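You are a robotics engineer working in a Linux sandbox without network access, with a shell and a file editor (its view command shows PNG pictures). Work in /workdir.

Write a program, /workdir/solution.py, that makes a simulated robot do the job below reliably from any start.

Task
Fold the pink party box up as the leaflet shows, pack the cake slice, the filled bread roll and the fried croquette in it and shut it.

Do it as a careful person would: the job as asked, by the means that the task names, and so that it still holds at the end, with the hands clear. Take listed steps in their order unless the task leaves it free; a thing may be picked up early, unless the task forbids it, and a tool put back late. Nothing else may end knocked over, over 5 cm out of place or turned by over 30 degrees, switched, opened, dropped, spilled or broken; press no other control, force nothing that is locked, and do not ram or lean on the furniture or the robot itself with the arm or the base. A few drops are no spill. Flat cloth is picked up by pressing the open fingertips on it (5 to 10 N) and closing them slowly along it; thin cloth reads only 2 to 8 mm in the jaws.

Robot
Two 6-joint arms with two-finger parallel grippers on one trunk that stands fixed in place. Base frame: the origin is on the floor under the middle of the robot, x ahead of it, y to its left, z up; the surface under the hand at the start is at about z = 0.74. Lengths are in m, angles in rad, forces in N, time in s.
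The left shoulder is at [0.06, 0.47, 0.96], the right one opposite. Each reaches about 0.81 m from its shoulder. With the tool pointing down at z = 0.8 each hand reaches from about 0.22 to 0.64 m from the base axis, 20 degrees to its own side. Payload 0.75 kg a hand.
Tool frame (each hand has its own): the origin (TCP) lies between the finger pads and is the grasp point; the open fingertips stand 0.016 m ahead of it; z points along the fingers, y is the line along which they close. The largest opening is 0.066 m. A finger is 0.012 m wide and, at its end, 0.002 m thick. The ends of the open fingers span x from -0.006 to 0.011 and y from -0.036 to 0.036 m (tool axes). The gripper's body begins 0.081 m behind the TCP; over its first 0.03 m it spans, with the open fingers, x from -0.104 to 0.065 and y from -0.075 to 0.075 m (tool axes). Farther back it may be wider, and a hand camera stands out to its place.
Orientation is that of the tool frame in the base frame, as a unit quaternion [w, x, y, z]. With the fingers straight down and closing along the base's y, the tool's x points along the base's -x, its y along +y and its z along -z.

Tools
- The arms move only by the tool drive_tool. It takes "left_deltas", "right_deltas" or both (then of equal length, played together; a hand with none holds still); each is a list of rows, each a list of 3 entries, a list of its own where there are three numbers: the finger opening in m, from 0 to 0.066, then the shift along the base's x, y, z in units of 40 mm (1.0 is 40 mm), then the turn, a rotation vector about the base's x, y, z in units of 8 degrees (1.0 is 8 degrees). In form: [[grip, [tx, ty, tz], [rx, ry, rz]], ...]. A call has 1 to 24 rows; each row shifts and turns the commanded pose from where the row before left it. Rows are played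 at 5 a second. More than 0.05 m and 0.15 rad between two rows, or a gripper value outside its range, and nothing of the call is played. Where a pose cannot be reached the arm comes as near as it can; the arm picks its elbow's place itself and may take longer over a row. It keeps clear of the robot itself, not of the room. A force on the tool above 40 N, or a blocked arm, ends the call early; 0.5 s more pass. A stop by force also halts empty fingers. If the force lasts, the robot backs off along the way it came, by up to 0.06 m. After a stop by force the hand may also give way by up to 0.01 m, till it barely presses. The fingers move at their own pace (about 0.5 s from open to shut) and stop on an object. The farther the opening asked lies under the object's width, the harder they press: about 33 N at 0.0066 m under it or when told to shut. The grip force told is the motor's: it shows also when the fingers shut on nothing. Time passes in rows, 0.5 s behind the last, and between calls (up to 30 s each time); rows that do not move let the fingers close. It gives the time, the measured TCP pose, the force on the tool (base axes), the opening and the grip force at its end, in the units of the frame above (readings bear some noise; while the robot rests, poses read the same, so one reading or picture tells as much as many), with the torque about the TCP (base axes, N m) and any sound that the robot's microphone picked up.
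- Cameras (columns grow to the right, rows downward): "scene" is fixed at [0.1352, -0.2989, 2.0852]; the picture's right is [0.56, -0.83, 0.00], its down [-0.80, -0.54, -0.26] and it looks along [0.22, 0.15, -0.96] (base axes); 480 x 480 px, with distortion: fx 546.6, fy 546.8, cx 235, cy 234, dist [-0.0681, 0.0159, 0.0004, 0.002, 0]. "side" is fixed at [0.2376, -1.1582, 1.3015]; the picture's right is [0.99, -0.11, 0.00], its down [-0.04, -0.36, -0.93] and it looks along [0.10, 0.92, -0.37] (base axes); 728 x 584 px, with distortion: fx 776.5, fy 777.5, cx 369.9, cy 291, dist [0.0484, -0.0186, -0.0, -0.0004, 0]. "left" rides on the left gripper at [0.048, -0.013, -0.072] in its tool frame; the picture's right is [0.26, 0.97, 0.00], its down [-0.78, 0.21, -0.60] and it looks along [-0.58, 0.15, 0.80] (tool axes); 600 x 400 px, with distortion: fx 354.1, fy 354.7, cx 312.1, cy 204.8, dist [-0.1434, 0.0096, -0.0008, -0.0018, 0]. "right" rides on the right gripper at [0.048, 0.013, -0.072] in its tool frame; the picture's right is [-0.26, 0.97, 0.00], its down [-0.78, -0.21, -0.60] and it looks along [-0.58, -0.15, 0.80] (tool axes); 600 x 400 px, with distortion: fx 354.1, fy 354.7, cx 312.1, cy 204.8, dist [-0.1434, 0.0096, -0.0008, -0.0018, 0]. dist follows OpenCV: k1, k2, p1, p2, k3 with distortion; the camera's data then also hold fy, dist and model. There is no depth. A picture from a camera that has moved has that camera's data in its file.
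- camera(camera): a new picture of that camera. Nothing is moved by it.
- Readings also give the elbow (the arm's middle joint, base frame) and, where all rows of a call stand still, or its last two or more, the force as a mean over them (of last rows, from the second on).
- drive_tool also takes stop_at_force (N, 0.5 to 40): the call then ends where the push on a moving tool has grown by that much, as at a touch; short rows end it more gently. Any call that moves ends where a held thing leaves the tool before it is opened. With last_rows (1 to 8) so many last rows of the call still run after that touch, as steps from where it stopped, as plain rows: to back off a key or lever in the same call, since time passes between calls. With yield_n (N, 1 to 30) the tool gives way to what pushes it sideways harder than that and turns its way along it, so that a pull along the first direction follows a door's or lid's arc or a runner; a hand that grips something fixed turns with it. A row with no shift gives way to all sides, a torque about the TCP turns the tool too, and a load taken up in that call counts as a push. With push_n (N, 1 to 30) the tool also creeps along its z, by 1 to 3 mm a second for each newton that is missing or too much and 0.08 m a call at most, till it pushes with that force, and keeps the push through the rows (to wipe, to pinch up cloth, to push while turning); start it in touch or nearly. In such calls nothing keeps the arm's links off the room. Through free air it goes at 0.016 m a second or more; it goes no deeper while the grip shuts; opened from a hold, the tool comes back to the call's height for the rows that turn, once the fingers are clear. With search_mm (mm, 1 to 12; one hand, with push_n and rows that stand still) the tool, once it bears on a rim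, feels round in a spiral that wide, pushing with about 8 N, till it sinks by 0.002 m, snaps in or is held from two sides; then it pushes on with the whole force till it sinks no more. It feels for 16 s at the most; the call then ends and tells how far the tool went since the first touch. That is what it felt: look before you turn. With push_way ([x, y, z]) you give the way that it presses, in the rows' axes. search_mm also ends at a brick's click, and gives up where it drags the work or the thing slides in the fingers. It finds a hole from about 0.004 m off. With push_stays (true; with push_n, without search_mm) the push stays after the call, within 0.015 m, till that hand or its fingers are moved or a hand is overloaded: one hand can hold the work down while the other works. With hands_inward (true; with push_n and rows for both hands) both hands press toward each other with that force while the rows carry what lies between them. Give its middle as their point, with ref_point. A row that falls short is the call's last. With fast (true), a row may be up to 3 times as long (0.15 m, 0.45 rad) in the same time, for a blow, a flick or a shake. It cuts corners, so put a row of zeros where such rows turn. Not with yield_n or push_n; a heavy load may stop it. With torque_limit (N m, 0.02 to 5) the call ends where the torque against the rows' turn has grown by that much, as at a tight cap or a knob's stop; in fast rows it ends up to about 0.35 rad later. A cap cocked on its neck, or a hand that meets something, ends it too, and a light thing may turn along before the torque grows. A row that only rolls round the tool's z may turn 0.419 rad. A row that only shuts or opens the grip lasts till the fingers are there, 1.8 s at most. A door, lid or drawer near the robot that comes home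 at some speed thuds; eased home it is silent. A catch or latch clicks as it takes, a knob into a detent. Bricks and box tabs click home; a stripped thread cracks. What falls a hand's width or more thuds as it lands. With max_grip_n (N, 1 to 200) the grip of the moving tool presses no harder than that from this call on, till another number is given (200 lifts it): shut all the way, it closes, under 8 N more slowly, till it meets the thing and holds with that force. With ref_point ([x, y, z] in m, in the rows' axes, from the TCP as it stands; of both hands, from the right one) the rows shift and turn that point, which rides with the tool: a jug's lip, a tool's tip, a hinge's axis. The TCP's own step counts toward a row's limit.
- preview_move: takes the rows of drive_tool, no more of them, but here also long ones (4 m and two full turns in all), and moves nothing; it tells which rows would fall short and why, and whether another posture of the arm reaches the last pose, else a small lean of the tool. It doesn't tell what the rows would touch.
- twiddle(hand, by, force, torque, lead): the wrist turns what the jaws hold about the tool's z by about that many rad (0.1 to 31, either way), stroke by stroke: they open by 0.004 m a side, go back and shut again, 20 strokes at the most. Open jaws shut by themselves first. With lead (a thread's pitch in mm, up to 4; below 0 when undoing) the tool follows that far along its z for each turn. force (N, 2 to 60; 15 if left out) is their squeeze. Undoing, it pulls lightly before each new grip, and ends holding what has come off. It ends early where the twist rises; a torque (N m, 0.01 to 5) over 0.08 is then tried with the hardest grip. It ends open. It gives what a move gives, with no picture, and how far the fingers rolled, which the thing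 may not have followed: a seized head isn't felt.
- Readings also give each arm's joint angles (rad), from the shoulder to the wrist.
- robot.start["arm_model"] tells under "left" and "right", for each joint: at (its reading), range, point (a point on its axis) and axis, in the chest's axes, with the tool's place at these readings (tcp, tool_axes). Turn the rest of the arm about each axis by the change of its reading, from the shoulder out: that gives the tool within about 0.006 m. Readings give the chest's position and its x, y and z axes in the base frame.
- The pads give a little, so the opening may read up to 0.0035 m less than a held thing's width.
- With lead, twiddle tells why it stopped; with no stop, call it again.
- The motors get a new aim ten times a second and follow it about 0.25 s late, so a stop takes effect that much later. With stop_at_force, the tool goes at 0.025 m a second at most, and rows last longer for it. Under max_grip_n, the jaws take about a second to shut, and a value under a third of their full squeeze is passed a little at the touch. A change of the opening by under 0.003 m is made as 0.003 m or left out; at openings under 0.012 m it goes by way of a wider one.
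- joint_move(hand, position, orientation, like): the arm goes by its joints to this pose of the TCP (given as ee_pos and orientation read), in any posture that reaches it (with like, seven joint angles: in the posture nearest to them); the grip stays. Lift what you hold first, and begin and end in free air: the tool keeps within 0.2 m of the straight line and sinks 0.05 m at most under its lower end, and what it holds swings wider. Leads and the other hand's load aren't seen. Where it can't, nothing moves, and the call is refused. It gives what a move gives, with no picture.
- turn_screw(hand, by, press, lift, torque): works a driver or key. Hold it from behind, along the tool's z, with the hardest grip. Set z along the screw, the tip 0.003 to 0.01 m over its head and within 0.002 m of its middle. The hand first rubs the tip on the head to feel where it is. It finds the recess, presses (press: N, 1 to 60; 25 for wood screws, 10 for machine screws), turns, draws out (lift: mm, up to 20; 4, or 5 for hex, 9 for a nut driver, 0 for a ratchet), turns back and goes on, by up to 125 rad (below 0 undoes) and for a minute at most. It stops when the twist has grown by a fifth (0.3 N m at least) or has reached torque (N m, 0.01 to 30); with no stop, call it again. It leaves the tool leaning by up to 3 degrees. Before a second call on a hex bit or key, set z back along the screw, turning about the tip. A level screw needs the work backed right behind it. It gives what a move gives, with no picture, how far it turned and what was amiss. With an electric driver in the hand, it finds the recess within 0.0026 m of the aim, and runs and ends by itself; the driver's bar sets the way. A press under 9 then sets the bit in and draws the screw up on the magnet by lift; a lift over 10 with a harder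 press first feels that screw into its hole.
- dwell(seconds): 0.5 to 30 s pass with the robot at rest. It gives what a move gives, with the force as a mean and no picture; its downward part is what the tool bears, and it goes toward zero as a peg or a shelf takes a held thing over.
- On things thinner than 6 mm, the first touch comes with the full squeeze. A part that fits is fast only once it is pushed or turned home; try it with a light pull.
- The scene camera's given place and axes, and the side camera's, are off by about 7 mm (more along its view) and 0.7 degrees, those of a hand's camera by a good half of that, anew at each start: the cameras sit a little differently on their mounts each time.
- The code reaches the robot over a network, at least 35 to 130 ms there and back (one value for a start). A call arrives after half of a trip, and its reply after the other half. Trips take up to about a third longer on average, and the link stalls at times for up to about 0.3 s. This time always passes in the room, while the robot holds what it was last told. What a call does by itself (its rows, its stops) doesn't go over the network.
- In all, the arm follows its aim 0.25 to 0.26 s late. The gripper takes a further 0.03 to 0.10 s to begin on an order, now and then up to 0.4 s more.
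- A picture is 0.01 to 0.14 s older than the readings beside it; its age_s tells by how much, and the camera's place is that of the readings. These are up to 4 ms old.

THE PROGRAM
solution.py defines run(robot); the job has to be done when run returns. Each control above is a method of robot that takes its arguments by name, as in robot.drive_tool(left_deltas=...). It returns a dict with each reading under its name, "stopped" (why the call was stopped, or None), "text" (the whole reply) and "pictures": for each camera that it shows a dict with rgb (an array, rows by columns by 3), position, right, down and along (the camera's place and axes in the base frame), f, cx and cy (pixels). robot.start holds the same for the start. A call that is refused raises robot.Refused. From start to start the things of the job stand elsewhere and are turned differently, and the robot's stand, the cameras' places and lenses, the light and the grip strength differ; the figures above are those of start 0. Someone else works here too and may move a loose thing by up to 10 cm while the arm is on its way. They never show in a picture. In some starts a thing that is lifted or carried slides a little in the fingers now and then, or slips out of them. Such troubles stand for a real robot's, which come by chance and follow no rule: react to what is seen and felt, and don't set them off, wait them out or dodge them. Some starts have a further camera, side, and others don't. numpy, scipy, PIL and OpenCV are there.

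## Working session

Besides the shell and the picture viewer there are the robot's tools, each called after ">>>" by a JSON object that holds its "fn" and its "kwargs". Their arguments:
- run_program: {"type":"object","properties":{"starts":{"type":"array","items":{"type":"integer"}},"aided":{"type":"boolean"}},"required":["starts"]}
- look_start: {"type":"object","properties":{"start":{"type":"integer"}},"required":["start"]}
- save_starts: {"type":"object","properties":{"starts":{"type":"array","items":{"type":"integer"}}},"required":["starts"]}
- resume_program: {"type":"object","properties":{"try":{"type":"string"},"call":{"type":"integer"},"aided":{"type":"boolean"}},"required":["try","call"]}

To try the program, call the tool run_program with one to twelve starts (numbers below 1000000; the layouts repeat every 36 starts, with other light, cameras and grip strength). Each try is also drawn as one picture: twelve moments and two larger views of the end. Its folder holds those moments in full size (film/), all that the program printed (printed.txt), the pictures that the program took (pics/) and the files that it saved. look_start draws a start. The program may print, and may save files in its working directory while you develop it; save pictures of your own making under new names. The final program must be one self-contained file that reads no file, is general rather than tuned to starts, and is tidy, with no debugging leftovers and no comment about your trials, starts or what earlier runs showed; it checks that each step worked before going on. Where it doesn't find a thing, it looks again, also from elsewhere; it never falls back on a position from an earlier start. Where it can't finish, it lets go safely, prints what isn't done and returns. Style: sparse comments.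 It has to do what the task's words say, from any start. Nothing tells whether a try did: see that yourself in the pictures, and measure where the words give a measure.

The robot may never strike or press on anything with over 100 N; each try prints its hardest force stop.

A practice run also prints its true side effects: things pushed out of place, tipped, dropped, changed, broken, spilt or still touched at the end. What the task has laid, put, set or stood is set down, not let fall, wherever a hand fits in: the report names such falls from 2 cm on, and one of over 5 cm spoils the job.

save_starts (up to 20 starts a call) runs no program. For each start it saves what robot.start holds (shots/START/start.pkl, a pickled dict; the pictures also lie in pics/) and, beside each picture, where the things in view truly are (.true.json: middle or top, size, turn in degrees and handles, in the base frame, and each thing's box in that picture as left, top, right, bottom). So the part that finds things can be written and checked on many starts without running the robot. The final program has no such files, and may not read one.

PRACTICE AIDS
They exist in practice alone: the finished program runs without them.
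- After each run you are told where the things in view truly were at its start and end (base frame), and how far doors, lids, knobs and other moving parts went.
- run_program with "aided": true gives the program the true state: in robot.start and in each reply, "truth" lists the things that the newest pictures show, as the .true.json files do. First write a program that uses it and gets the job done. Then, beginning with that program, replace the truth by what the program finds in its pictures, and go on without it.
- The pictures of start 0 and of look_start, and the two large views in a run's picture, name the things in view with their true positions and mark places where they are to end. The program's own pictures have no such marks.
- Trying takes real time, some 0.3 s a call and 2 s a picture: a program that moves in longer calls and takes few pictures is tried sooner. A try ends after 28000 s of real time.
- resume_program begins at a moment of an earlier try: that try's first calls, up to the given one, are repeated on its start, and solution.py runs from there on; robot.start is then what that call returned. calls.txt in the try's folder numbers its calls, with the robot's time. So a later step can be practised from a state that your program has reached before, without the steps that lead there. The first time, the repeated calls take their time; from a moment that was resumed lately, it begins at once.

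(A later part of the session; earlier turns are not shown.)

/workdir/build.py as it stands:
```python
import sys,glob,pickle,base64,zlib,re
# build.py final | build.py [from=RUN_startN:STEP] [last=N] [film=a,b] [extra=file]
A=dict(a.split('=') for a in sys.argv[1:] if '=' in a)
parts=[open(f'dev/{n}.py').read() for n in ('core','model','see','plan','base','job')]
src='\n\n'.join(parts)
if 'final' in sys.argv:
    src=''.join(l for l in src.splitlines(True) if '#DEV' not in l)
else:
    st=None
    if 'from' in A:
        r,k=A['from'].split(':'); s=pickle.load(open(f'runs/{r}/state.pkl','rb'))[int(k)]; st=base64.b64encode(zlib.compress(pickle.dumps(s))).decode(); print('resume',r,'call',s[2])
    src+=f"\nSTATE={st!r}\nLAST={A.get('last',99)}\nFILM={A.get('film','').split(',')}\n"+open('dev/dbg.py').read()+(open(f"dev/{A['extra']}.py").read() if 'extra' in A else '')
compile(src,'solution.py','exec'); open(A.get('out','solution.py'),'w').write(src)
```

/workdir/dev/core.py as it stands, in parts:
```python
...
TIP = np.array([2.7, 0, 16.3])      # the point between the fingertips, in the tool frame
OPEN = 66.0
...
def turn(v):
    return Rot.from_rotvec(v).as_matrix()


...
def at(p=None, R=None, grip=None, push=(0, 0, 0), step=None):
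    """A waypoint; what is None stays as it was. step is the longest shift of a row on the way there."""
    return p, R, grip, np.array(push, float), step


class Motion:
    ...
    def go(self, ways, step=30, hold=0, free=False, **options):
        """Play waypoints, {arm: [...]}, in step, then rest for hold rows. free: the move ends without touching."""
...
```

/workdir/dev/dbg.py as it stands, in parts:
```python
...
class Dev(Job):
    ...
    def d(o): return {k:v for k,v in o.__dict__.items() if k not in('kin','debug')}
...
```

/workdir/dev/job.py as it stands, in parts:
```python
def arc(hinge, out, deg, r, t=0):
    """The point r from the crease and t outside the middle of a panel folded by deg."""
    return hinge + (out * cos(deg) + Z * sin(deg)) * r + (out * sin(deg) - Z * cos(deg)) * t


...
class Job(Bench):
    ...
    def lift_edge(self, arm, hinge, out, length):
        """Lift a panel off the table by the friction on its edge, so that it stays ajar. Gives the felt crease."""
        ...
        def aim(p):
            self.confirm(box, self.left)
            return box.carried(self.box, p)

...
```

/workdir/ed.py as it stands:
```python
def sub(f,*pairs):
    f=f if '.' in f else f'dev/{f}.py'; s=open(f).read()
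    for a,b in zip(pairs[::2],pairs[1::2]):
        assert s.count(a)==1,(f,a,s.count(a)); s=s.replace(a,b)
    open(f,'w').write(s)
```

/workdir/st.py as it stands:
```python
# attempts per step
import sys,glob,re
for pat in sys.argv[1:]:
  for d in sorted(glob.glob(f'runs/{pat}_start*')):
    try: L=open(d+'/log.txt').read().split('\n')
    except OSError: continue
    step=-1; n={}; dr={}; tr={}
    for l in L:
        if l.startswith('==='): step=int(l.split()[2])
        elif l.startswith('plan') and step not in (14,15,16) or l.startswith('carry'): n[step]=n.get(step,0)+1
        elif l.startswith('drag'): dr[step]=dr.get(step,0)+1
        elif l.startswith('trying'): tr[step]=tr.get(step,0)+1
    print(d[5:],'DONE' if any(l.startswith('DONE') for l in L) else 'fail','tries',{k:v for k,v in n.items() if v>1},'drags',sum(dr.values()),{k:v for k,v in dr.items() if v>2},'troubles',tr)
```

```bash
cd /workdir && cat > /tmp/e.py <<'EOF'
from ed import sub
sub('core', """        R1 = turn(spin / k) @ R0
        self.command = p0 + shift / k + (R1 - R0) @ TIP, R1
        return [float(np.clip(grip, 0, OPEN)) / 1000, list(shift / k / 40), list(spin / k / (8 * D))]
""", """        shift, R1 = np.round(shift / k, 1), turn(spin / k) @ R0      # the robot keeps its aim in tenths of a mm
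        self.command = p0 + shift + (R1 - R0) @ TIP, R1
        return [float(np.clip(grip, 0, OPEN)) / 1000, list(shift / 40), list(spin / k / (8 * D))]
""")
EOF
python3 /tmp/e.py; sed -i "s/^VARS=.*/VARS=(('A',0,0,0),('M',0.5,6,0),('N',1.2,6,0),('O',1.5,3,1.5),('P',2.5,0,3))/" dev/e20.py; python3 build.py from=096_start133:12 extra=e20
```

```text
resume 096_start133 call 373
```

>>> {"fn": "resume_program", "kwargs": {"try": "096_start133", "call": 373, "aided": true}}

```text
start 133: the program ran to its end; ended at 990 s after 107 calls; force stops 0; side effects: cajita lid is still touched; picture: runs/105_start133/film.png
truly, at the start (base frame, m): pink party box middle [0.433, 0.354, 0.741], turned 8.0 degrees; cake slice middle [0.477, -0.02, 0.754], turned 1.0 degrees; pink party box inside top [0.433, 0.356, 0.743], turned 8.0 degrees; filled bread roll middle [0.484, -0.132, 0.754], turned -93.0 degrees; fried croquette middle [0.607, -0.107, 0.75], turned -111.0 degrees; pink party box left front ear middle [0.337, 0.247, 0.741], turned to -0.0 degrees (shut 90.0, open 0.0); pink party box left side middle [0.324, 0.338, 0.741], turned to -0.0 degrees (shut 90.0, open 0.0); pink party box front wall middle [0.447, 0.259, 0.741], turned to -0.0 degrees (shut 90.0, open 0.0); pink party box wall top middle [0.452, 0.227, 0.741], turned to -0.0 degrees (shut 90.0, open 0.0); pink party box inner wall middle [0.456, 0.196, 0.741], turned to -0.0 degrees (shut 90.0, open 0.0); pink party box left back ear middle [0.311, 0.43, 0.741], turned to 0.0 degrees (shut 90.0, open 0.0); pink party box back wall middle [0.42, 0.449, 0.741], turned to -0.0 degrees (shut 90.0, open 0.0); pink party box right front ear middle [0.556, 0.278, 0.741], turned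 to -0.0 degrees (shut 90.0, open 0.0); pink party box right side middle [0.543, 0.37, 0.741], turned to -0.0 degrees (shut 90.0, open 0.0); pink party box right back ear middle [0.529, 0.462, 0.741], turned to 0.0 degrees (shut 90.0, open 0.0); pink party box left lid wing middle [0.309, 0.528, 0.741], turned to 0.0 degrees (shut 90.0, open 0.0)
truly, at the end (base frame, m): pink party box middle [0.402, -0.124, 0.742], turned 4.0 degrees; cake slice middle [0.594, -0.284, 0.754], turned 0.0 degrees; filled bread roll middle [0.4, -0.285, 0.754], turned -87.0 degrees; fried croquette middle [0.498, -0.285, 0.75], turned -45.0 degrees; pink party box back wall middle [0.396, -0.028, 0.741], turned to -0.1 degrees (shut 90.0, open 0.0); pink party box lid flap middle [0.385, 0.148, 0.742], turned to -0.0 degrees (shut 90.0, open 0.0); pink party box lid middle [0.39, 0.062, 0.741], turned to 0.1 degrees (shut 90.0, open 0.0); pink party box right back ear middle [0.449, -0.059, 0.77], turned to 92.1 degrees (shut 90.0, open 0.0); pink party box right lid wing middle [0.463, 0.07, 0.762], turned to 101.1 degrees (shut 90.0, open 0.0); pink party box left back ear middle [0.346, -0.065, 0.77], turned to 93.0 degrees (shut 90.0, open 0.0); pink party box left lid wing middle [0.317, 0.061, 0.762], turned to 101.2 degrees (shut 90.0, open 0.0); pink party box right side middle [0.483, -0.119, 0.771], turned to 90.7 degrees (shut 90.0, open 0.0); pink party box left side middle [0.32, -0.129, 0.771], turned to 90.1 degrees (shut 90.0, open 0.0); pink party box inner wall middle [0.405, -0.183, 0.77], turned to 85.4 degrees (shut 90.0, open 0.0); pink party box front wall middle [0.406, -0.19, 0.771], turned to 89.5 degrees (shut 90.0, open 0.0); pink party box wall top middle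 [0.405, -0.187, 0.799], turned to 93.9 degrees (shut 90.0, open 0.0)
truly, parts that move: pink party box left front ear turns from 90 (shut) to 0 (open) degrees: -0 at the start, -0 to -0 on the way, -0 at the end; pink party box left side turns from 90 (shut) to 0 (open) degrees: -0 at the start, -0 to 90.1 on the way, 90.1 at the end; pink party box front wall turns from 90 (shut) to 0 (open) degrees: -0 at the start, -0 to 89.5 on the way, 89.5 at the end; pink party box wall top turns from 90 (shut) to 0 (open) degrees: -0 at the start, -0 to 93.9 on the way, 93.9 at the end; pink party box inner wall turns from 90 (shut) to 0 (open) degrees: -0 at the start, -0 to 85.4 on the way, 85.4 at the end; pink party box left back ear turns from 90 (shut) to 0 (open) degrees: 0 at the start, 0 to 93 on the way, 93 at the end; pink party box back wall turns from 90 (shut) to 0 (open) degrees: -0 at the start, -0.1 to -0 on the way, -0.1 at the end; pink party box right front ear turns from 90 (shut) to 0 (open) degrees: -0 at the start, -0 to -0 on the way, -0 at the end
 cpu 10
```

```bash
cd /workdir && grep '>>>' runs/105_start133/log.txt | sort -s -k2,2
```

```text
>>> A l [0, 1] floor -2.3 |  -0.2   2.4 |  -0.2   2.4 | -19.6  19.0 FAIL
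>>> A l [0, 1] floor -2.3 |  -0.1   1.2 |  -0.1   1.2 |  -1.1  12.1 OK
>>> A l [0, 1] floor -2.2 |  -0.0   1.7 |  -0.0   1.7 | -19.1  17.9 FAIL
>>> A l [0, 1] floor -2.4 |  -0.3   1.5 |  -0.3   1.5 | -19.6  18.7 FAIL
>>> M l [0, 1] floor -2.1 |   0.1  -0.2 |  -0.0  -0.2 |  -1.4  12.9 OK
>>> M l [0, 1] floor -2.2 |   0.2   0.2 |  -0.1   0.3 |  -1.2  12.2 OK
>>> M l [0, 1] floor -2.2 |   0.1   0.1 |  -0.1   0.1 |  -1.0  13.1 OK
>>> M l [0, 1] floor -2.5 |   0.2   0.1 |  -0.2   0.1 |  -1.3  14.0 OK
>>> N l [0, 1] floor -2.4 |   0.4   0.4 |   0.2   0.6 |  -1.1  13.7 OK
>>> N l [0, 1] floor -2.3 |   3.7   0.3 |   0.2   0.2 |  -1.3  13.1 OK
>>> N l [0, 1] floor -2.4 |   4.7   0.1 |  -0.2   0.5 |  -1.1  13.6 OK
>>> N l [0, 1] floor -2.5 |   4.2   0.3 |  -0.1   1.7 |  -1.2  14.1 OK
>>> O l [0, 1] floor -2.2 |   0.3  -0.1 |   0.1   0.1 |  -1.0  12.1 OK
>>> O l [0, 1] floor -2.2 |   0.3   0.0 |   0.0   0.1 |  -1.1  12.5 OK
>>> O l [0, 1] floor -2.4 |   0.1   0.4 |  -0.2   0.4 |  -1.0  11.9 OK
>>> O l [0, 1] floor -2.3 |  -0.1  -0.1 |  -0.2   0.0 |  -1.4  12.7 OK
>>> P l [0, 1] floor -2.1 |   1.5   0.3 |   0.0   0.3 |  -1.1  13.6 OK
>>> P l [0, 1] floor -2.2 |   0.1   0.1 |  -0.1   0.0 |  -1.0  12.2 OK
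>>> P l [0, 1] floor -2.3 |   5.8   0.3 |  -0.2   0.1 |  -1.1  12.1 OK
>>> P l [0, 1] floor -2.1 |   0.0   0.1 |  -0.3   0.1 |  -1.4  11.7 OK
```

```bash
cd /workdir && cat > /tmp/e.py <<'EOF'
from ed import sub
sub('job', """        self.go({arm: [at(edge + out * 10 + Z * 3, step=5), at(edge + out * 10, push=-Z * 2.5, step=3),
                       at(edge, push=-Z * 2.5 - out * 3, step=4), at(push=-Z * 2.5 - out * force)]})
        miss = arm.tip - edge
""", """        self.go({arm: [at(edge + out * 10 + Z * 3, step=5), at(edge + out * 10, push=-Z * 5, step=3)]})
        low = np.r_[edge[:2], arm.tip[2]]      # the finger has to meet the edge right down at the table
        self.go({arm: [at(low + out * 10, push=-Z * 1.5), at(low - out * 3, push=-(Z + out) * 1.5, step=3)]})
        self.go({arm: [at(low, push=-Z * 5 - out * 3)] * 3 + [at(push=-Z * 5 - out * force)]})
        miss = arm.tip - edge
""", """for k in (1.2, 0)] +""", """for k in (2.5, 0)] +""")
EOF
python3 /tmp/e.py; sed -i "s/^VARS=.*/VARS=(('A',0,0,0),('M',0.5,6,0),('O',1.5,3,1.5))/; s/^ROUNDS=.*/ROUNDS=1; STOP=False/" dev/e20.py; python3 build.py last=13 extra=e20
```

```text
(no output)
```

>>> {"fn": "run_program", "kwargs": {"starts": [134,32,8], "aided": true}}

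```text
start 134: the program ran to its end; ended at 1193 s after 551 calls; force stops 0; side effects: none; picture: runs/106_start134/film.png
truly, at the start (base frame, m): pink party box middle [0.308, 0.177, 0.741], turned 16.0 degrees; cake slice middle [0.483, -0.268, 0.754], turned 105.0 degrees; pink party box inside top [0.307, 0.179, 0.743], turned 16.0 degrees; filled bread roll middle [0.394, -0.119, 0.754], turned -125.0 degrees; fried croquette middle [0.503, -0.088, 0.75], turned -21.0 degrees; pink party box front wall middle [0.334, 0.085, 0.741], turned to -0.0 degrees (shut 90.0, open 0.0); pink party box wall top middle [0.342, 0.054, 0.741], turned to -0.0 degrees (shut 90.0, open 0.0); pink party box right side middle [0.414, 0.207, 0.741], turned to -0.0 degrees (shut 90.0, open 0.0); pink party box right front ear middle [0.439, 0.118, 0.741], turned to -0.0 degrees (shut 90.0, open 0.0); pink party box inner wall middle [0.351, 0.023, 0.741], turned to -0.0 degrees (shut 90.0, open 0.0); pink party box left side middle [0.201, 0.147, 0.741], turned to -0.0 degrees (shut 90.0, open 0.0); pink party box left front ear middle [0.226, 0.058, 0.741], turned to -0.0 degrees (shut 90.0, open 0.0); pink party box back wall middle [0.282, 0.269, 0.741], turned to -0.0 degrees (shut 90.0, open 0.0); pink party box right back ear middle [0.389, 0.296, 0.741], turned to 0.0 degrees (shut 90.0, open 0.0); pink party box left back ear middle [0.177, 0.237, 0.741], turned to 0.0 degrees (shut 90.0, open 0.0); pink party box lid middle [0.258, 0.357, 0.741], turned to -0.0 degrees (shut 90.0, open 0.0)
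truly, at the end (base frame, m): pink party box middle [0.424, -0.125, 0.742], turned 4.0 degrees; cake slice middle [0.483, -0.268, 0.754], turned 105.0 degrees; pink party box inside top [0.424, -0.124, 0.743], turned 4.0 degrees; filled bread roll middle [0.377, -0.281, 0.754], turned -127.0 degrees; fried croquette middle [0.497, -0.362, 0.75], turned -1.0 degrees; pink party box lid flap middle [0.407, 0.132, 0.764], turned to 66.1 degrees (shut 90.0, open 0.0); pink party box left lid wing middle [0.339, 0.059, 0.762], turned to 101.2 degrees (shut 90.0, open 0.0); pink party box wall top middle [0.428, -0.189, 0.799], turned to 93.7 degrees (shut 90.0, open 0.0); pink party box left front ear middle [0.377, -0.192, 0.77], turned to 89.6 degrees (shut 90.0, open 0.0); pink party box front wall middle [0.429, -0.192, 0.771], turned to 89.5 degrees (shut 90.0, open 0.0); pink party box inner wall middle [0.428, -0.185, 0.77], turned to 85.5 degrees (shut 90.0, open 0.0); pink party box lid middle [0.412, 0.061, 0.742], turned to 0.0 degrees (shut 90.0, open 0.0); pink party box left side middle [0.343, -0.131, 0.771], turned to 90.6 degrees (shut 90.0, open 0.0); pink party box right lid wing middle [0.484, 0.069, 0.762], turned to 101.2 degrees (shut 90.0, open 0.0); pink party box right front ear middle [0.48, -0.185, 0.77], turned to 89.6 degrees (shut 90.0, open 0.0); pink party box left back ear middle [0.368, -0.068, 0.77], turned to 94.6 degrees (shut 90.0, open 0.0)
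truly, parts that move: pink party box front wall turns from 90 (shut) to 0 (open) degrees: -0 at the start, -0 to 90.6 on the way, 89.5 at the end; pink party box wall top turns from 90 (shut) to 0 (open) degrees: -0 at the start, -0 to 97.1 on the way, 93.7 at the end; pink party box right side turns from 90 (shut) to 0 (open) degrees: -0 at the start, -0 to 160.3 on the way, 90.6 at the end; pink party box right front ear turns from 90 (shut) to 0 (open) degrees: -0 at the start, -75.6 to 153.4 on the way, 89.6 at the end; pink party box inner wall turns from 90 (shut) to 0 (open) degrees: -0 at the start, -0 to 111.7 on the way, 85.5 at the end; pink party box left side turns from 90 (shut) to 0 (open) degrees: -0 at the start, -0 to 161.1 on the way, 90.6 at the end; pink party box left front ear turns from 90 (shut) to 0 (open) degrees: -0 at the start, -78.3 to 159.8 on the way, 89.6 at the end; pink party box back wall turns from 90 (shut) to 0 (open) degrees: -0 at the start, -0.9 to 0.6 on the way, -0 at the end
12 DONE at call 551 cpu 242

start 32: the program ran to its end; ended at 1062 s after 499 calls; force stops 0; side effects: none; picture: runs/106_start32/film.png
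truly, at the start (base frame, m): pink party box middle [0.493, 0.139, 0.741], turned -1.0 degrees; cake slice middle [0.417, -0.167, 0.754], turned -52.0 degrees; pink party box inside top [0.493, 0.14, 0.743], turned -1.0 degrees; filled bread roll middle [0.523, -0.259, 0.754], turned 104.0 degrees; fried croquette middle [0.368, -0.266, 0.75], turned -138.0 degrees; pink party box left front ear middle [0.381, 0.048, 0.741], turned to -0.0 degrees (shut 90.0, open 0.0); pink party box left side middle [0.382, 0.141, 0.741], turned to -0.0 degrees (shut 90.0, open 0.0); pink party box front wall middle [0.491, 0.043, 0.741], turned to -0.0 degrees (shut 90.0, open 0.0); pink party box left back ear middle [0.384, 0.233, 0.741], turned to 0.0 degrees (shut 90.0, open 0.0); pink party box wall top middle [0.491, 0.011, 0.741], turned to -0.0 degrees (shut 90.0, open 0.0); pink party box inner wall middle [0.49, -0.021, 0.741], turned to -0.0 degrees (shut 90.0, open 0.0); pink party box back wall middle [0.494, 0.235, 0.741], turned to -0.0 degrees (shut 90.0, open 0.0); pink party box left lid wing middle [0.398, 0.33, 0.741], turned to 0.0 degrees (shut 90.0, open 0.0); pink party box right front ear middle [0.602, 0.044, 0.741], turned to -0.0 degrees (shut 90.0, open 0.0); pink party box right side middle [0.603, 0.137, 0.741], turned to -0.0 degrees (shut 90.0, open 0.0); pink party box lid middle [0.496, 0.325, 0.741], turned to -0.0 degrees (shut 90.0, open 0.0)
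truly, at the end (base frame, m): pink party box middle [0.427, -0.127, 0.742], turned 6.0 degrees; cake slice middle [0.439, -0.301, 0.754], turned 0.0 degrees; pink party box inside top [0.427, -0.126, 0.743], turned 6.0 degrees; filled bread roll middle [0.523, -0.259, 0.754], turned 104.0 degrees; fried croquette middle [0.368, -0.266, 0.75], turned -138.0 degrees; pink party box lid flap middle [0.401, 0.128, 0.764], turned to 67.0 degrees (shut 90.0, open 0.0); pink party box left lid wing middle [0.335, 0.054, 0.762], turned to 101.1 degrees (shut 90.0, open 0.0); pink party box wall top middle [0.433, -0.191, 0.8], turned to 89.3 degrees (shut 90.0, open 0.0); pink party box left front ear middle [0.382, -0.196, 0.77], turned to 89.6 degrees (shut 90.0, open 0.0); pink party box front wall middle [0.433, -0.194, 0.771], turned to 89.5 degrees (shut 90.0, open 0.0); pink party box inner wall middle [0.433, -0.187, 0.771], turned to 90.0 degrees (shut 90.0, open 0.0); pink party box lid middle [0.408, 0.058, 0.741], turned to 0.0 degrees (shut 90.0, open 0.0); pink party box left side middle [0.346, -0.136, 0.771], turned to 91.1 degrees (shut 90.0, open 0.0); pink party box right lid wing middle [0.48, 0.068, 0.762], turned to 101.2 degrees (shut 90.0, open 0.0); pink party box right front ear middle [0.484, -0.185, 0.77], turned to 89.6 degrees (shut 90.0, open 0.0); pink party box left back ear middle [0.369, -0.072, 0.77], turned to 94.3 degrees (shut 90.0, open 0.0)
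truly, parts that move: pink party box left front ear turns from 90 (shut) to 0 (open) degrees: -0 at the start, -78.2 to 157.4 on the way, 89.6 at the end; pink party box left side turns from 90 (shut) to 0 (open) degrees: -0 at the start, -0 to 161.1 on the way, 91.1 at the end; pink party box front wall turns from 90 (shut) to 0 (open) degrees: -0 at the start, -0 to 90.6 on the way, 89.5 at the end; pink party box left back ear turns from 90 (shut) to 0 (open) degrees: 0 at the start, -78.1 to 169.9 on the way, 94.3 at the end; pink party box wall top turns from 90 (shut) to 0 (open) degrees: -0 at the start, -0 to 97.6 on the way, 89.3 at the end; pink party box inner wall turns from 90 (shut) to 0 (open) degrees: -0 at the start, -0 to 112.4 on the way, 90 at the end; pink party box back wall turns from 90 (shut) to 0 (open) degrees: -0 at the start, -1 to 0.4 on the way, -0 at the end; pink party box left lid wing turns from 90 (shut) to 0 (open) degrees: 0 at the start, 0 to 172 on the way, 101.1 at the end
12 DONE at call 499 cpu 218

start 8: the program ran to its end; ended at 1012 s after 480 calls; force stops 0; side effects: none; picture: runs/106_start8/film.png
truly, at the start (base frame, m): pink party box middle [0.377, 0.191, 0.741], turned -33.0 degrees; cake slice middle [0.581, -0.144, 0.754], turned 110.0 degrees; pink party box inside top [0.378, 0.193, 0.743], turned -33.0 degrees; filled bread roll middle [0.367, -0.286, 0.754], turned -119.0 degrees; fried croquette middle [0.469, -0.195, 0.75], turned -98.0 degrees; pink party box front wall middle [0.325, 0.111, 0.741], turned to -0.0 degrees (shut 90.0, open 0.0); pink party box right side middle [0.47, 0.131, 0.741], turned to -0.0 degrees (shut 90.0, open 0.0); pink party box wall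 top middle [0.307, 0.084, 0.741], turned to -0.0 degrees (shut 90.0, open 0.0); pink party box right front ear middle [0.419, 0.053, 0.741], turned to -0.0 degrees (shut 90.0, open 0.0); pink party box back wall middle [0.429, 0.272, 0.741], turned to -0.0 degrees (shut 90.0, open 0.0); pink party box inner wall middle [0.29, 0.057, 0.741], turned to -0.0 degrees (shut 90.0, open 0.0); pink party box left side middle [0.284, 0.251, 0.741], turned to -0.0 degrees (shut 90.0, open 0.0); pink party box right back ear middle [0.52, 0.209, 0.741], turned to 0.0 degrees (shut 90.0, open 0.0); pink party box left front ear middle [0.234, 0.174, 0.741], turned to -0.0 degrees (shut 90.0, open 0.0); pink party box left back ear middle [0.335, 0.329, 0.741], turned to 0.0 degrees (shut 90.0, open 0.0); pink party box lid middle [0.478, 0.348, 0.741], turned to -0.0 degrees (shut 90.0, open 0.0)
truly, at the end (base frame, m): pink party box middle [0.412, -0.127, 0.742], turned 4.0 degrees; cake slice middle [0.503, -0.359, 0.754], turned 0.0 degrees; pink party box inside top [0.411, -0.125, 0.743], turned 4.0 degrees; filled bread roll middle [0.367, -0.286, 0.754], turned -119.0 degrees; fried croquette middle [0.458, -0.281, 0.75], turned -178.0 degrees; pink party box lid flap middle [0.393, 0.129, 0.764], turned to 66.9 degrees (shut 90.0, open 0.0); pink party box left lid wing middle [0.325, 0.056, 0.762], turned to 101.2 degrees (shut 90.0, open 0.0); pink party box wall top middle [0.416, -0.19, 0.8], turned to 89.5 degrees (shut 90.0, open 0.0); pink party box left front ear middle [0.365, -0.194, 0.77], turned to 89.6 degrees (shut 90.0, open 0.0); pink party box front wall middle [0.417, -0.194, 0.771], turned to 89.5 degrees (shut 90.0, open 0.0); pink party box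 inner wall middle [0.416, -0.187, 0.771], turned to 89.8 degrees (shut 90.0, open 0.0); pink party box lid middle [0.398, 0.059, 0.742], turned to 0.0 degrees (shut 90.0, open 0.0); pink party box left side middle [0.331, -0.133, 0.771], turned to 90.4 degrees (shut 90.0, open 0.0); pink party box right lid wing middle [0.47, 0.067, 0.762], turned to 101.2 degrees (shut 90.0, open 0.0); pink party box right front ear middle [0.468, -0.187, 0.77], turned to 89.6 degrees (shut 90.0, open 0.0); pink party box left back ear middle [0.355, -0.07, 0.77], turned to 93.2 degrees (shut 90.0, open 0.0)
truly, parts that move: pink party box front wall turns from 90 (shut) to 0 (open) degrees: -0 at the start, -0 to 90.5 on the way, 89.5 at the end; pink party box right side turns from 90 (shut) to 0 (open) degrees: -0 at the start, -0 to 160.3 on the way, 91 at the end; pink party box wall top turns from 90 (shut) to 0 (open) degrees: -0 at the start, -0 to 96.7 on the way, 89.5 at the end; pink party box right front ear turns from 90 (shut) to 0 (open) degrees: -0 at the start, -75.8 to 157 on the way, 89.6 at the end; pink party box back wall turns from 90 (shut) to 0 (open) degrees: -0 at the start, -0.9 to 0.2 on the way, -0 at the end; pink party box inner wall turns from 90 (shut) to 0 (open) degrees: -0 at the start, -0 to 110.8 on the way, 89.8 at the end; pink party box left side turns from 90 (shut) to 0 (open) degrees: -0 at the start, -0 to 161 on the way, 90.4 at the end; pink party box right back ear turns from 90 (shut) to 0 (open) degrees: 0 at the start, -75.8 to 170.4 on the way, 94.9 at the end
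12 DONE at call 480 cpu 213
```

```bash
cd /workdir && python3 st.py 106; for r in runs/106_*; do echo $r; grep '>>>' $r/log.txt; done
```

```text
106_start134 DONE tries {1: 2, 2: 2, 3: 2, 11: 2} drags 4 {} troubles {}
106_start32 DONE tries {2: 2, 11: 2} drags 5 {} troubles {}
106_start8 DONE tries {1: 2, 2: 2} drags 6 {} troubles {}
runs/106_start134
>>> A l [1, 0] floor  0.3 |   2.1   0.2 |   2.1   0.2 |   0.3  12.6 OK
>>> M l [1, 0] floor  0.1 |   1.9   2.8 |   1.9   0.3 |   0.3  13.9 OK
>>> O l [1, 0] floor  0.2 |   1.8   1.1 |   1.9   0.1 |   0.0  14.0 OK
>>> A r [-1, 0] floor -0.9 |   0.1   0.2 |   0.1   0.2 |  -1.6  12.7 OK
>>> M r [-1, 0] floor -1.0 |  -0.1   0.3 |  -0.4   0.2 |  -3.4  14.0 OK
>>> O r [-1, 0] floor -0.7 |  -0.9  -0.0 |  -2.1   0.1 |  -4.3  14.0 OK
>>> A r [-1, 0] floor -1.0 |  -0.8   0.4 |  -0.8   0.4 |  -2.9  13.5 OK
>>> M r [-1, 0] floor -1.0 |  -1.2   0.1 |  -1.6   0.1 |  -3.9  15.7 OK
>>> O r [-1, 0] floor -0.8 |   1.5   0.1 |  -2.3  -0.2 |  -4.4  14.7 OK
>>> A l [1, 0] floor  0.3 |   1.9   0.1 |   1.9   0.1 |   0.6  11.3 OK
>>> M l [1, 0] floor  0.1 |   2.0   3.7 |   2.1   0.3 |   0.3  11.8 OK
>>> O l [1, 0] floor  0.2 |   1.6   1.2 |   1.7   0.4 |   0.2  12.0 OK
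>>> A r [-1, 0] floor  0.9 |  -1.5   0.2 |  -1.5   0.2 |  -3.0   8.2 OK
>>> M r [-1, 0] floor  1.0 |  -2.1  -0.1 |  -2.5  -0.4 |  -4.2  10.6 OK
>>> O r [-1, 0] floor  0.9 |   1.0  -0.1 |  -3.6  -0.1 |  -4.9  11.1 OK
>>> A r [-1, 0] floor  0.9 |  -1.6  -0.0 |  -1.6  -0.0 |  -2.9  10.9 OK
>>> M r [-1, 0] floor  0.7 |  -1.2   0.0 |  -1.7   0.0 |  -3.6  11.4 OK
>>> O r [-1, 0] floor  0.8 |  -2.1   0.3 |  -2.6   0.3 |  -3.8  11.3 OK
>>> A l [0, 1] floor  0.4 |   0.1   1.3 |   0.1   1.3 |  -0.3   9.3 OK
>>> M l [0, 1] floor  0.5 |   1.6   0.3 |   0.4   0.4 |  -0.4  11.5 OK
>>> O l [0, 1] floor  0.4 |   0.8  -0.0 |   0.3   0.9 |  -0.4   9.9 OK
runs/106_start32
>>> A l [1, 0] floor  0.3 |   1.3   0.3 |   1.3   0.3 |  -1.0  13.0 OK
>>> M l [1, 0] floor  0.6 |  -2.3   3.1 |  -2.8   2.3 | -22.4   8.7 FAIL
>>> O l [1, 0] floor  0.4 |   1.1   1.0 |   0.9   0.2 |  -0.7  13.3 OK
>>> A r [-1, 0] floor -0.2 |   1.6   0.2 |   1.6   0.2 |   0.0  12.0 OK
>>> M r [-1, 0] floor -0.4 |   1.6   0.2 |   0.5   0.2 |  -0.5  12.5 OK
>>> O r [-1, 0] floor -0.4 |   0.7   0.1 |   0.1   0.5 |  -2.1  13.8 OK
>>> A l [1, 0] floor -0.3 |   1.8   0.4 |   1.8   0.4 |  -1.3  10.4 OK
>>> M l [1, 0] floor -0.1 |  -0.1   2.1 |   0.1  -0.0 |  -1.1   8.8 OK
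>>> O l [1, 0] floor -0.2 |   0.3   0.3 |   0.3   0.1 |  -0.9   8.7 OK
>>> A r [-1, 0] floor  0.9 |   0.3   1.1 |   0.3   1.1 |  -1.6  10.1 OK
>>> M r [-1, 0] floor  0.9 |  -0.3   0.1 |  -1.0   0.1 |  -2.1  10.5 OK
>>> O r [-1, 0] floor  0.9 |  -1.1   0.1 |  -1.7   0.1 |  -2.9   9.8 OK
>>> A r [-1, 0] floor  0.3 |  -0.5   0.3 |  -0.5   0.3 |  -4.5  11.7 OK
>>> M r [-1, 0] floor  0.3 |  -2.8   0.2 |  -3.3  -0.1 |  -5.7  12.6 OK
>>> O r [-1, 0] floor  0.2 |  -3.3   0.5 |  -4.3   0.3 |  -6.3  12.2 OK
>>> A l [0, 1] floor  0.1 |   1.9  -0.0 |   1.9  -0.0 |   0.9   9.8 OK
>>> M l [0, 1] floor -0.1 |   1.8   0.0 |   1.6   0.2 |   0.5  10.0 OK
>>> O l [0, 1] floor -0.0 |   1.5   0.1 |   1.2   0.2 |   0.4   9.4 OK
runs/106_start8
>>> A l [1, 0] floor  2.2 |   3.1  -0.2 |   3.1  -0.2 |  -0.5  10.8 OK
>>> M l [1, 0] floor  2.0 |   0.5   2.7 |   1.1   0.0 |  -1.0  11.7 OK
>>> O l [1, 0] floor  2.2 |   0.3   0.3 |   0.4  -0.0 |  -1.2  11.7 OK
>>> A r [-1, 0] floor -1.4 |  -0.7   0.4 |  -0.7   0.4 |  -3.1  13.2 OK
>>> M r [-1, 0] floor -1.5 |  -1.6   0.1 |  -2.2   0.3 |  -4.8  16.5 OK
>>> O r [-1, 0] floor -1.5 |  -0.3   0.2 |  -4.2   0.5 |  -6.3  15.1 OK
>>> A l [1, 0] floor  1.9 |   4.0   0.1 |   4.0   0.1 |  -0.8   7.9 OK
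>>> M l [1, 0] floor  1.9 |  -0.0   1.1 |   0.5  -0.2 |  -0.7   6.9 OK
>>> O l [1, 0] floor  1.7 |   0.2   0.4 |   0.7   0.1 |  -0.8   7.8 OK
>>> A r [-1, 0] floor -1.0 |   1.4   1.1 |   1.4   1.1 |   0.3  10.3 OK
>>> M r [-1, 0] floor -0.9 |   1.5   0.2 |   1.1   0.4 |  -0.6  12.5 OK
>>> O r [-1, 0] floor -1.1 |   3.6   0.3 |   0.4   0.4 |  -1.0  12.8 OK
>>> A l [0, 1] floor  0.6 |   0.7   0.7 |   0.7   0.7 |  -0.3  10.5 OK
>>> M l [0, 1] floor  0.5 |   1.1   0.0 |   0.5   0.3 |  -0.1  10.3 OK
>>> O l [0, 1] floor  0.7 |   1.0   0.0 |   0.7  -0.0 |  -0.0   9.3 OK
```

```bash
cd /workdir; for x in "134 3" "134 11" "32 11"; do set -- $x; echo "##### $x"; awk "/=== step $2 /,/=== step $(($2+1)) /" runs/106_start$1/log.txt | grep -v -e '_lift' -e '>>>' | cut -c1-150; done; grep -n -A16 'def lift_edge' dev/job.py
```

```text
##### 134 3
=== step 3 fold up a side from call 147 cpu 18
goal [418.  60.   2.] m=9
drag [418.  60.   2.] m=20 l:20(j7) c=1 z=[ 0.1 -0.2] b=[-0.3  0.9] 0
#150 confirm 0/18 at 309,183,16 err [ 0.7  1.7 -0.2] |
#151 confirm 134/1 at 308,182,16 err [ 0.5  1.1 -0.1] |
  #152 approach l:e=[1 0 1] F=[1 0 3] g=47 |
  #153 pinch l:e=[0 0 0] F=[ 1 -1  3] g=47 |
  #154 shut l:e=[-1  0 -2] F=[0 2 3] g=2 | rs=90 box=307,179,16
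  #155 pull l:e=[ 0 -1  1] F=[-9  9  2] g=2 | box=417,58,2
  #156 open l:e=[0 0 1] F=[-8  7  1] g=24 | box=416,58,2
  #157 let_go l:e=[ 0 -1  2] F=[11 -8 -1] g=24 |
#162 inspect 596/1 at 417,60,2 err [1.  2.  0.4] |
plan [417.  60.   2.] m=9 r:10(platform) c=2 z=[0.1 0.4] b=[ 0.4 -0.9] 0 l:12(things) c=7 z=[ 0.2 -0.5] b=[0.1 0.8] 0
#166 confirm 56/0 at 417,59,2 err [0.6 1.  0.4] |
  #167 approach r:e=[1 1 3] F=[1 2 2] g=66 l:e=[0 1 1] F=[-2  2  3] g=0 |
  #168 press l:e=[ 2 -4  4] F=[-7  6 11] g=0 | box=417,57,2
  #169 press l:e=[0 0 0] F=[-3  6 26] g=0 | box=417,56,2
#170 confirm 25/0 at 418,59,2 err [0.9 3.1 0.2] |
  #186 lift_edge r:e=[ 3 -1 -1] F=[ 0 -1 14] g=66 |
  #187 lift_edge r:e=[-3  2  0] F=[-7 -9  5] g=66 |
  #188 lift_edge r:e=[3 1 0] F=[-8  1  2] g=66 |
  #189 lift_edge r:e=[ 34 -14   5] F=[-1 -1 -3] g=66 | box=422,54,4
  #190 lift_edge r:e=[2 1 0] F=[2 1 3] g=66 |
  #193 fold_over r:e=[  8  -9 -11] F=[-6 -7  8] g=16 |
  #194 fold_over r:e=[2 2 4] F=[ 2  4 -3] g=66 |
  #195 let_go l:e=[ 1 -3  1] F=[ 6 -5 -4] g=0 |
#200 inspect 509/204 507/203 532/129 601/1 603/2 at 422,56,4 err [0.4 1.5 0. ] |
  leaves ls=76(0)?0.4/0.33 lfe=-2(0)?0.34/0.22 lbe=17(0)?0.34/0.34
plan [422.  56.   4.] m=11 r:12(platform) c=2 z=[0.2 0.4] b=[ 0.3 -0.9] 0 l:11(things) c=7 z=[ 0.2 -0.5] b=[0.1 0.8] 0
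#204 confirm 53/0 at 422,55,4 err [-0.   1.   0.4] |
  #205 approach r:e=[4 0 2] F=[0 2 2] g=66 l:e=[ 3 -1  3] F=[1 0 3] g=0 |
  #206 press l:e=[ 0 -1  4] F=[-5  5 14] g=0 | box=423,53,4
  #207 press l:e=[0 0 0] F=[-6  4 24] g=0 |
#208 confirm 24/0 at 423,55,4 err [0.3 2.1 0.4] |
  #224 lift_edge r:e=[ 1  0 -1] F=[ 1  0 12] g=66 |
  #225 lift_edge r:e=[-5  3  0] F=[-6 -9  7] g=66 |
  #226 lift_edge r:e=[3 1 0] F=[-10   0  -2] g=66 | box=426,52,5
  #227 lift_edge r:e=[ 38 -15   8] F=[ 0 -1 -4] g=66 | ls=19 box=427,52,6
  #228 lift_edge r:e=[-1  1  1] F=[1 0 3] g=66 |
  #231 fold_over r:e=[5 2 5] F=[-8 -8 16] g=16 | ls=161 lbe=-78 lfe=-78 box=427,52,5
  #232 fold_over r:e=[1 5 5] F=[ 5  7 -3] g=66 | ls=94 lbe=-44 lfe=-44
  #233 let_go l:e=[ 0 -1 -1] F=[ 5 -4 -4] g=0 |
#238 inspect 696/3 625/54 639/46 494/124 494/112 at 427,54,5 err [0.3 1.9 0.4] |
  leaves ls=93(94) lfe=-44(-44) lbe=-44(-44)
=== step 4 fold in an ear from call 238 cpu 139
##### 134 11
=== step 11 fold a wing of the lid from call 442 cpu 207
plan [ 407. -121.    2.] m=8 r:16(j7) c=5 z=[0.  0.5] b=[-0.3  0.8] 0 l:8(things) c=9 z=[-0.1 -0.5] b=[ 0.1 -0.8] 0
#446 confirm 101/2 at 407,-121,2 err [-0.6  1.9 -0.2] |
  #447 approach r:e=[ 4 -1  2] F=[1 2 2] g=66 l:e=[0 0 0] F=[-4  1  2] g=0 |
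  #448 press l:e=[ 3 -2  4] F=[-9  6 11] g=0 | box=408,-125,2
  #449 press l:e=[0 0 0] F=[-9  4 24] g=0 |
#450 confirm 42/0 at 409,-122,2 err [ 0.6  3.1 -0.4] |
  #466 lift_edge r:e=[ 1 -1  1] F=[ 0 -1 15] g=66 |
  #467 lift_edge r:e=[-3  1  0] F=[-8 -9  5] g=66 |
  #468 lift_edge r:e=[4 0 0] F=[-5  4  0] g=66 | box=416,-126,3
  #469 lift_edge r:e=[ 37 -14   5] F=[ 0 -1 -5] g=66 | box=418,-126,3
  #470 lift_edge r:e=[-1  1  0] F=[0 2 3] g=66 |
  #472 fold_over r:e=[  7  -9 -11] F=[-5 -6  6] g=16 |
  #473 fold_over r:e=[-1  2  2] F=[ 6  9 -3] g=66 |
  #474 let_go l:e=[ 2  0 -1] F=[ 8 -5 -3] g=0 r:e=[0 1 1] F=[ 4 10 -3] g=66 |
#479 inspect 720/106 721/55 767/5 770/4 at 417,-124,3 err [-0.6  2.  -0.2] |
  leaves llw=24(0)?0.41/0.41
plan [ 417. -124.    3.] m=9 r:9(platform) c=2 z=[0.2 0.4] b=[-0.2  0.9] 0 l:14(things) c=10 z=[-0.1 -0.5] b=[ 0.1 -0.8] 0
#483 confirm 121/0 at 418,-123,3 err [-0.1  2.6  0. ] |
  #484 approach r:e=[ 4 -1  1] F=[0 0 2] g=66 l:e=[1 0 2] F=[ 0 -1  3] g=0 |
  #485 press l:e=[1 0 4] F=[-6  4 12] g=0 |
  #486 press l:e=[0 0 0] F=[-4  1 24] g=0 |
#487 confirm 40/0 at 418,-124,3 err [0.4 2.3 0.1] |
  #503 lift_edge r:e=[2 0 0] F=[-1  0 13] g=66 |
  #504 lift_edge r:e=[-1  1  0] F=[-6 -8  6] g=66 |
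  #505 lift_edge r:e=[3 1 0] F=[-10   2  -2] g=66 |
  #506 lift_edge r:e=[26 -3 14] F=[-4 -2 -3] g=66 | llw=38 box=423,-126,4
  #507 lift_edge r:e=[1 1 2] F=[2 2 2] g=66 | llw=28
  #509 fold_over r:e=[ 6 -5 -6] F=[-7 -8  8] g=16 | llw=172
  #510 fold_over r:e=[1 3 5] F=[ 2  5 -3] g=66 | llw=101
  #511 let_go l:e=[ 1 -1 -1] F=[ 7 -4 -3] g=0 |
#516 inspect 835/2 833/3 722/57 719/58 at 423,-125,4 err [-0.3  1.3 -0.4] |
  leaves llw=102(101)?0.85/0.8
=== step 12 fold the flap of the lid from call 516 cpu 232
##### 32 11
=== step 11 fold a wing of the lid from call 390 cpu 184
plan [ 407. -122.    3.] m=9 r:9(j7) c=3 z=[0.1 0.6] b=[-0.3  0.8] 0 l:13(things) c=10 z=[-0.2 -0.5] b=[ 0.1 -0.8] 0
#394 confirm 114/0 at 407,-120,3 err [1.7 3.  0.1] |
  #395 approach r:e=[ 3 -1  2] F=[-3 -3  3] g=66 l:e=[ 0  0 -1] F=[-1  0  2] g=0 |
  #396 press l:e=[ 2 -2  4] F=[-7  5 11] g=0 | box=406,-124,3
  #397 press l:e=[0 0 0] F=[-6  4 24] g=0 |
#398 confirm 42/0 at 407,-120,3 err [ 1.2  3.9 -0.1] |
  #414 lift_edge r:e=[ 1 -1  1] F=[-1 -3 14] g=66 |
  #415 lift_edge r:e=[-2  1  0] F=[-6 -6  6] g=66 |
  #416 lift_edge r:e=[2 1 0] F=[-9  0  0] g=66 | box=411,-124,4
  #417 lift_edge r:e=[ 38 -14   5] F=[ 1  0 -5] g=66 | llw=2 box=412,-124,4
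  #418 lift_edge r:e=[ 1 -1  0] F=[2 1 2] g=66 |
  #420 fold_over r:e=[  6  -8 -11] F=[-4 -4  6] g=16 |
  #421 fold_over r:e=[-1  1  1] F=[ 5  7 -3] g=66 |
  #422 let_go l:e=[ 1 -1  0] F=[ 8 -4 -4] g=0 r:e=[-2  1  0] F=[ 4  8 -4] g=66 | box=412,-125,3
#427 inspect 658/94 652/43 695/5 700/3 at 413,-123,4 err [0.9 1.6 0.7] |
  leaves llw=84(3)?0.43/0.38
plan [ 413. -123.    4.] m=11 r:12(j7) c=5 z=[0.1 0.5] b=[-0.2  0.8] 0 l:11(things) c=9 z=[-0.1 -0.5] b=[-0.6 -0.6] 0
#431 confirm 162/12 at 413,-123,4 err [1.  2.5 0.6] |
  #432 approach r:e=[ 3 -1  1] F=[-3 -6  4] g=66 l:e=[0 0 0] F=[-4  2  1] g=0 |
  #433 press l:e=[ 3 -1  4] F=[-5  3 10] g=0 |
  #434 press l:e=[0 0 0] F=[-5  3 25] g=0 |
#435 confirm 40/0 at 414,-123,4 err [1.8 1.8 0.6] |
  #451 lift_edge r:e=[1 0 0] F=[ 0 -1  9] g=66 |
  #452 lift_edge r:e=[1 0 0] F=[-6 -8  4] g=66 |
  #453 lift_edge r:e=[5 0 0] F=[-9  1 -2] g=66 |
  #454 lift_edge r:e=[30 -8  9] F=[-3  1 -3] g=66 | llw=74 box=425,-127,5
  #455 lift_edge r:e=[2 1 2] F=[1 3 3] g=66 | llw=35
  #457 fold_over r:e=[ 4 -4 -6] F=[-5 -5  8] g=16 | llw=172
  #458 fold_over r:e=[1 2 2] F=[ 6  8 -3] g=66 | llw=101
  #459 let_go l:e=[ 1 -1  0] F=[ 6 -4 -4] g=0 r:e=[0 2 2] F=[ 5  8 -3] g=66 |
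#464 inspect 750/2 678/31 653/47 652/46 at 426,-126,5 err [1.2 0.6 0.5] |
  leaves llw=102(101)?0.76/0.6
=== step 12 fold the flap of the lid from call 464 cpu 208
95:    def lift_edge(self, arm, hinge, out, length):
96-        """Lift a panel off the table by the friction on its edge, so that it stays ajar. Gives the felt crease."""
97-        edge, force = arc(hinge, out, 0, length, 1.5), (10, 13, 8)[self.attempt % 3]
98-        self.go({arm: [at(edge + out * 10 + Z * 3, step=5), at(edge + out * 10, push=-Z * 5, step=3)]})
99-        low = np.r_[edge[:2], arm.tip[2]]      # the finger has to meet the edge right down at the table
100-        self.go({arm: [at(low + out * 10, push=-Z * 1.5), at(low - out * 3, push=-(Z + out) * 1.5, step=3)]})
101-        self.go({arm: [at(low, push=-Z * 5 - out * 3)] * 3 + [at(push=-Z * 5 - out * force)]})
102-        miss = arm.tip - edge
103-        felt = hinge + out * np.clip(miss @ out + 2, -8, 8) + Z * np.clip(miss[2], -4, 4)
104-        self.go({arm: [at(push=-Z * k - out * force) for k in (2.5, 0)] +
105-                      [at(arc(hinge, out, a, length, 1.5), push=-out * force) for a in (2, 6, *np.linspace(14, 42, 4))]})
106-        self.go({arm: [at(arc(felt, out, 25, length + 6, 1.5)), at(arc(felt, out, 0, length + 8, -4), step=8)]})
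107-        return felt
108-
109-    def fold_over(self, worker, name, hinge, out, length, top, hold):
110-        """Lift a panel, get beneath it, and hold it folded to top so that it springs back to where it should stand."""
111-        arm, R = worker.arm, worker.R
```

```bash
cd /workdir && cat > /tmp/e.py <<'EOF'
from ed import sub
sub('job', """        self.go({arm: [at(low + out * 10, push=-Z * 1.5), at(low - out * 3, push=-(Z + out) * 1.5, step=3)]})
        self.go({arm: [at(low, push=-Z * 5 - out * 3)] * 3 + [at(push=-Z * 5 - out * force)]})
""", """        bear = -Z * (0.5 if (arm.kin.shoulder - edge) @ out > 0 else 3)      # a soft arm digs in as it reaches out
        self.go({arm: [at(low + out * 10, push=bear), at(low - out * 6, push=bear, step=3)]})
        self.go({arm: [at(low, push=-Z * 5 - out * 3)] * 3 + [at(push=-Z * 3.5 - out * force)]})
""", """for k in (2.5, 0)] +""", """for k in (1.7, 0)] +""")
EOF
python3 /tmp/e.py; cat > dev/e22.py <<'EOF'
def _lift(self, arm, hinge, out, length):
    edge=arc(hinge, out, 0, length, 1.5); sg=np.sign(out@arm.R[:,1]); c=min([np.array([k,sg*33,0]) for k in (-6,6)],key=lambda c:(arm.R@c)@out)
    e0=edge+arm.aim()[1]@c; L=[]; real=self.drive
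    def drive(rows,**k):
        Job.drive(self,rows,**k); d=arm.tip+arm.R@c-e0; T=self.robot.cur
        L.append((d@out,d[2],max([T[n]['now'] for n in T if n.endswith(('side','wing','flap')) and -5<T[n].get('now',-9)<86] or [0])))
    self.drive=drive
    try: return Job.lift_edge(self,arm,hinge,out,length)
    finally:
        del self.drive
        if len(L)>4: print('>>>',arm.name[0],np.round(out[:2]).astype(int).tolist(),'floor %4.1f'%L[0][1],*['| %5.1f %4.1f'%(o,z-L[0][1]) for o,z,_ in L[1:3]],'| lifted %.0f left %.0f'%(L[3][2],L[4][2]))
Dev.lift_edge=_lift
EOF
python3 build.py extra=e22
```

```text
(no output)
```

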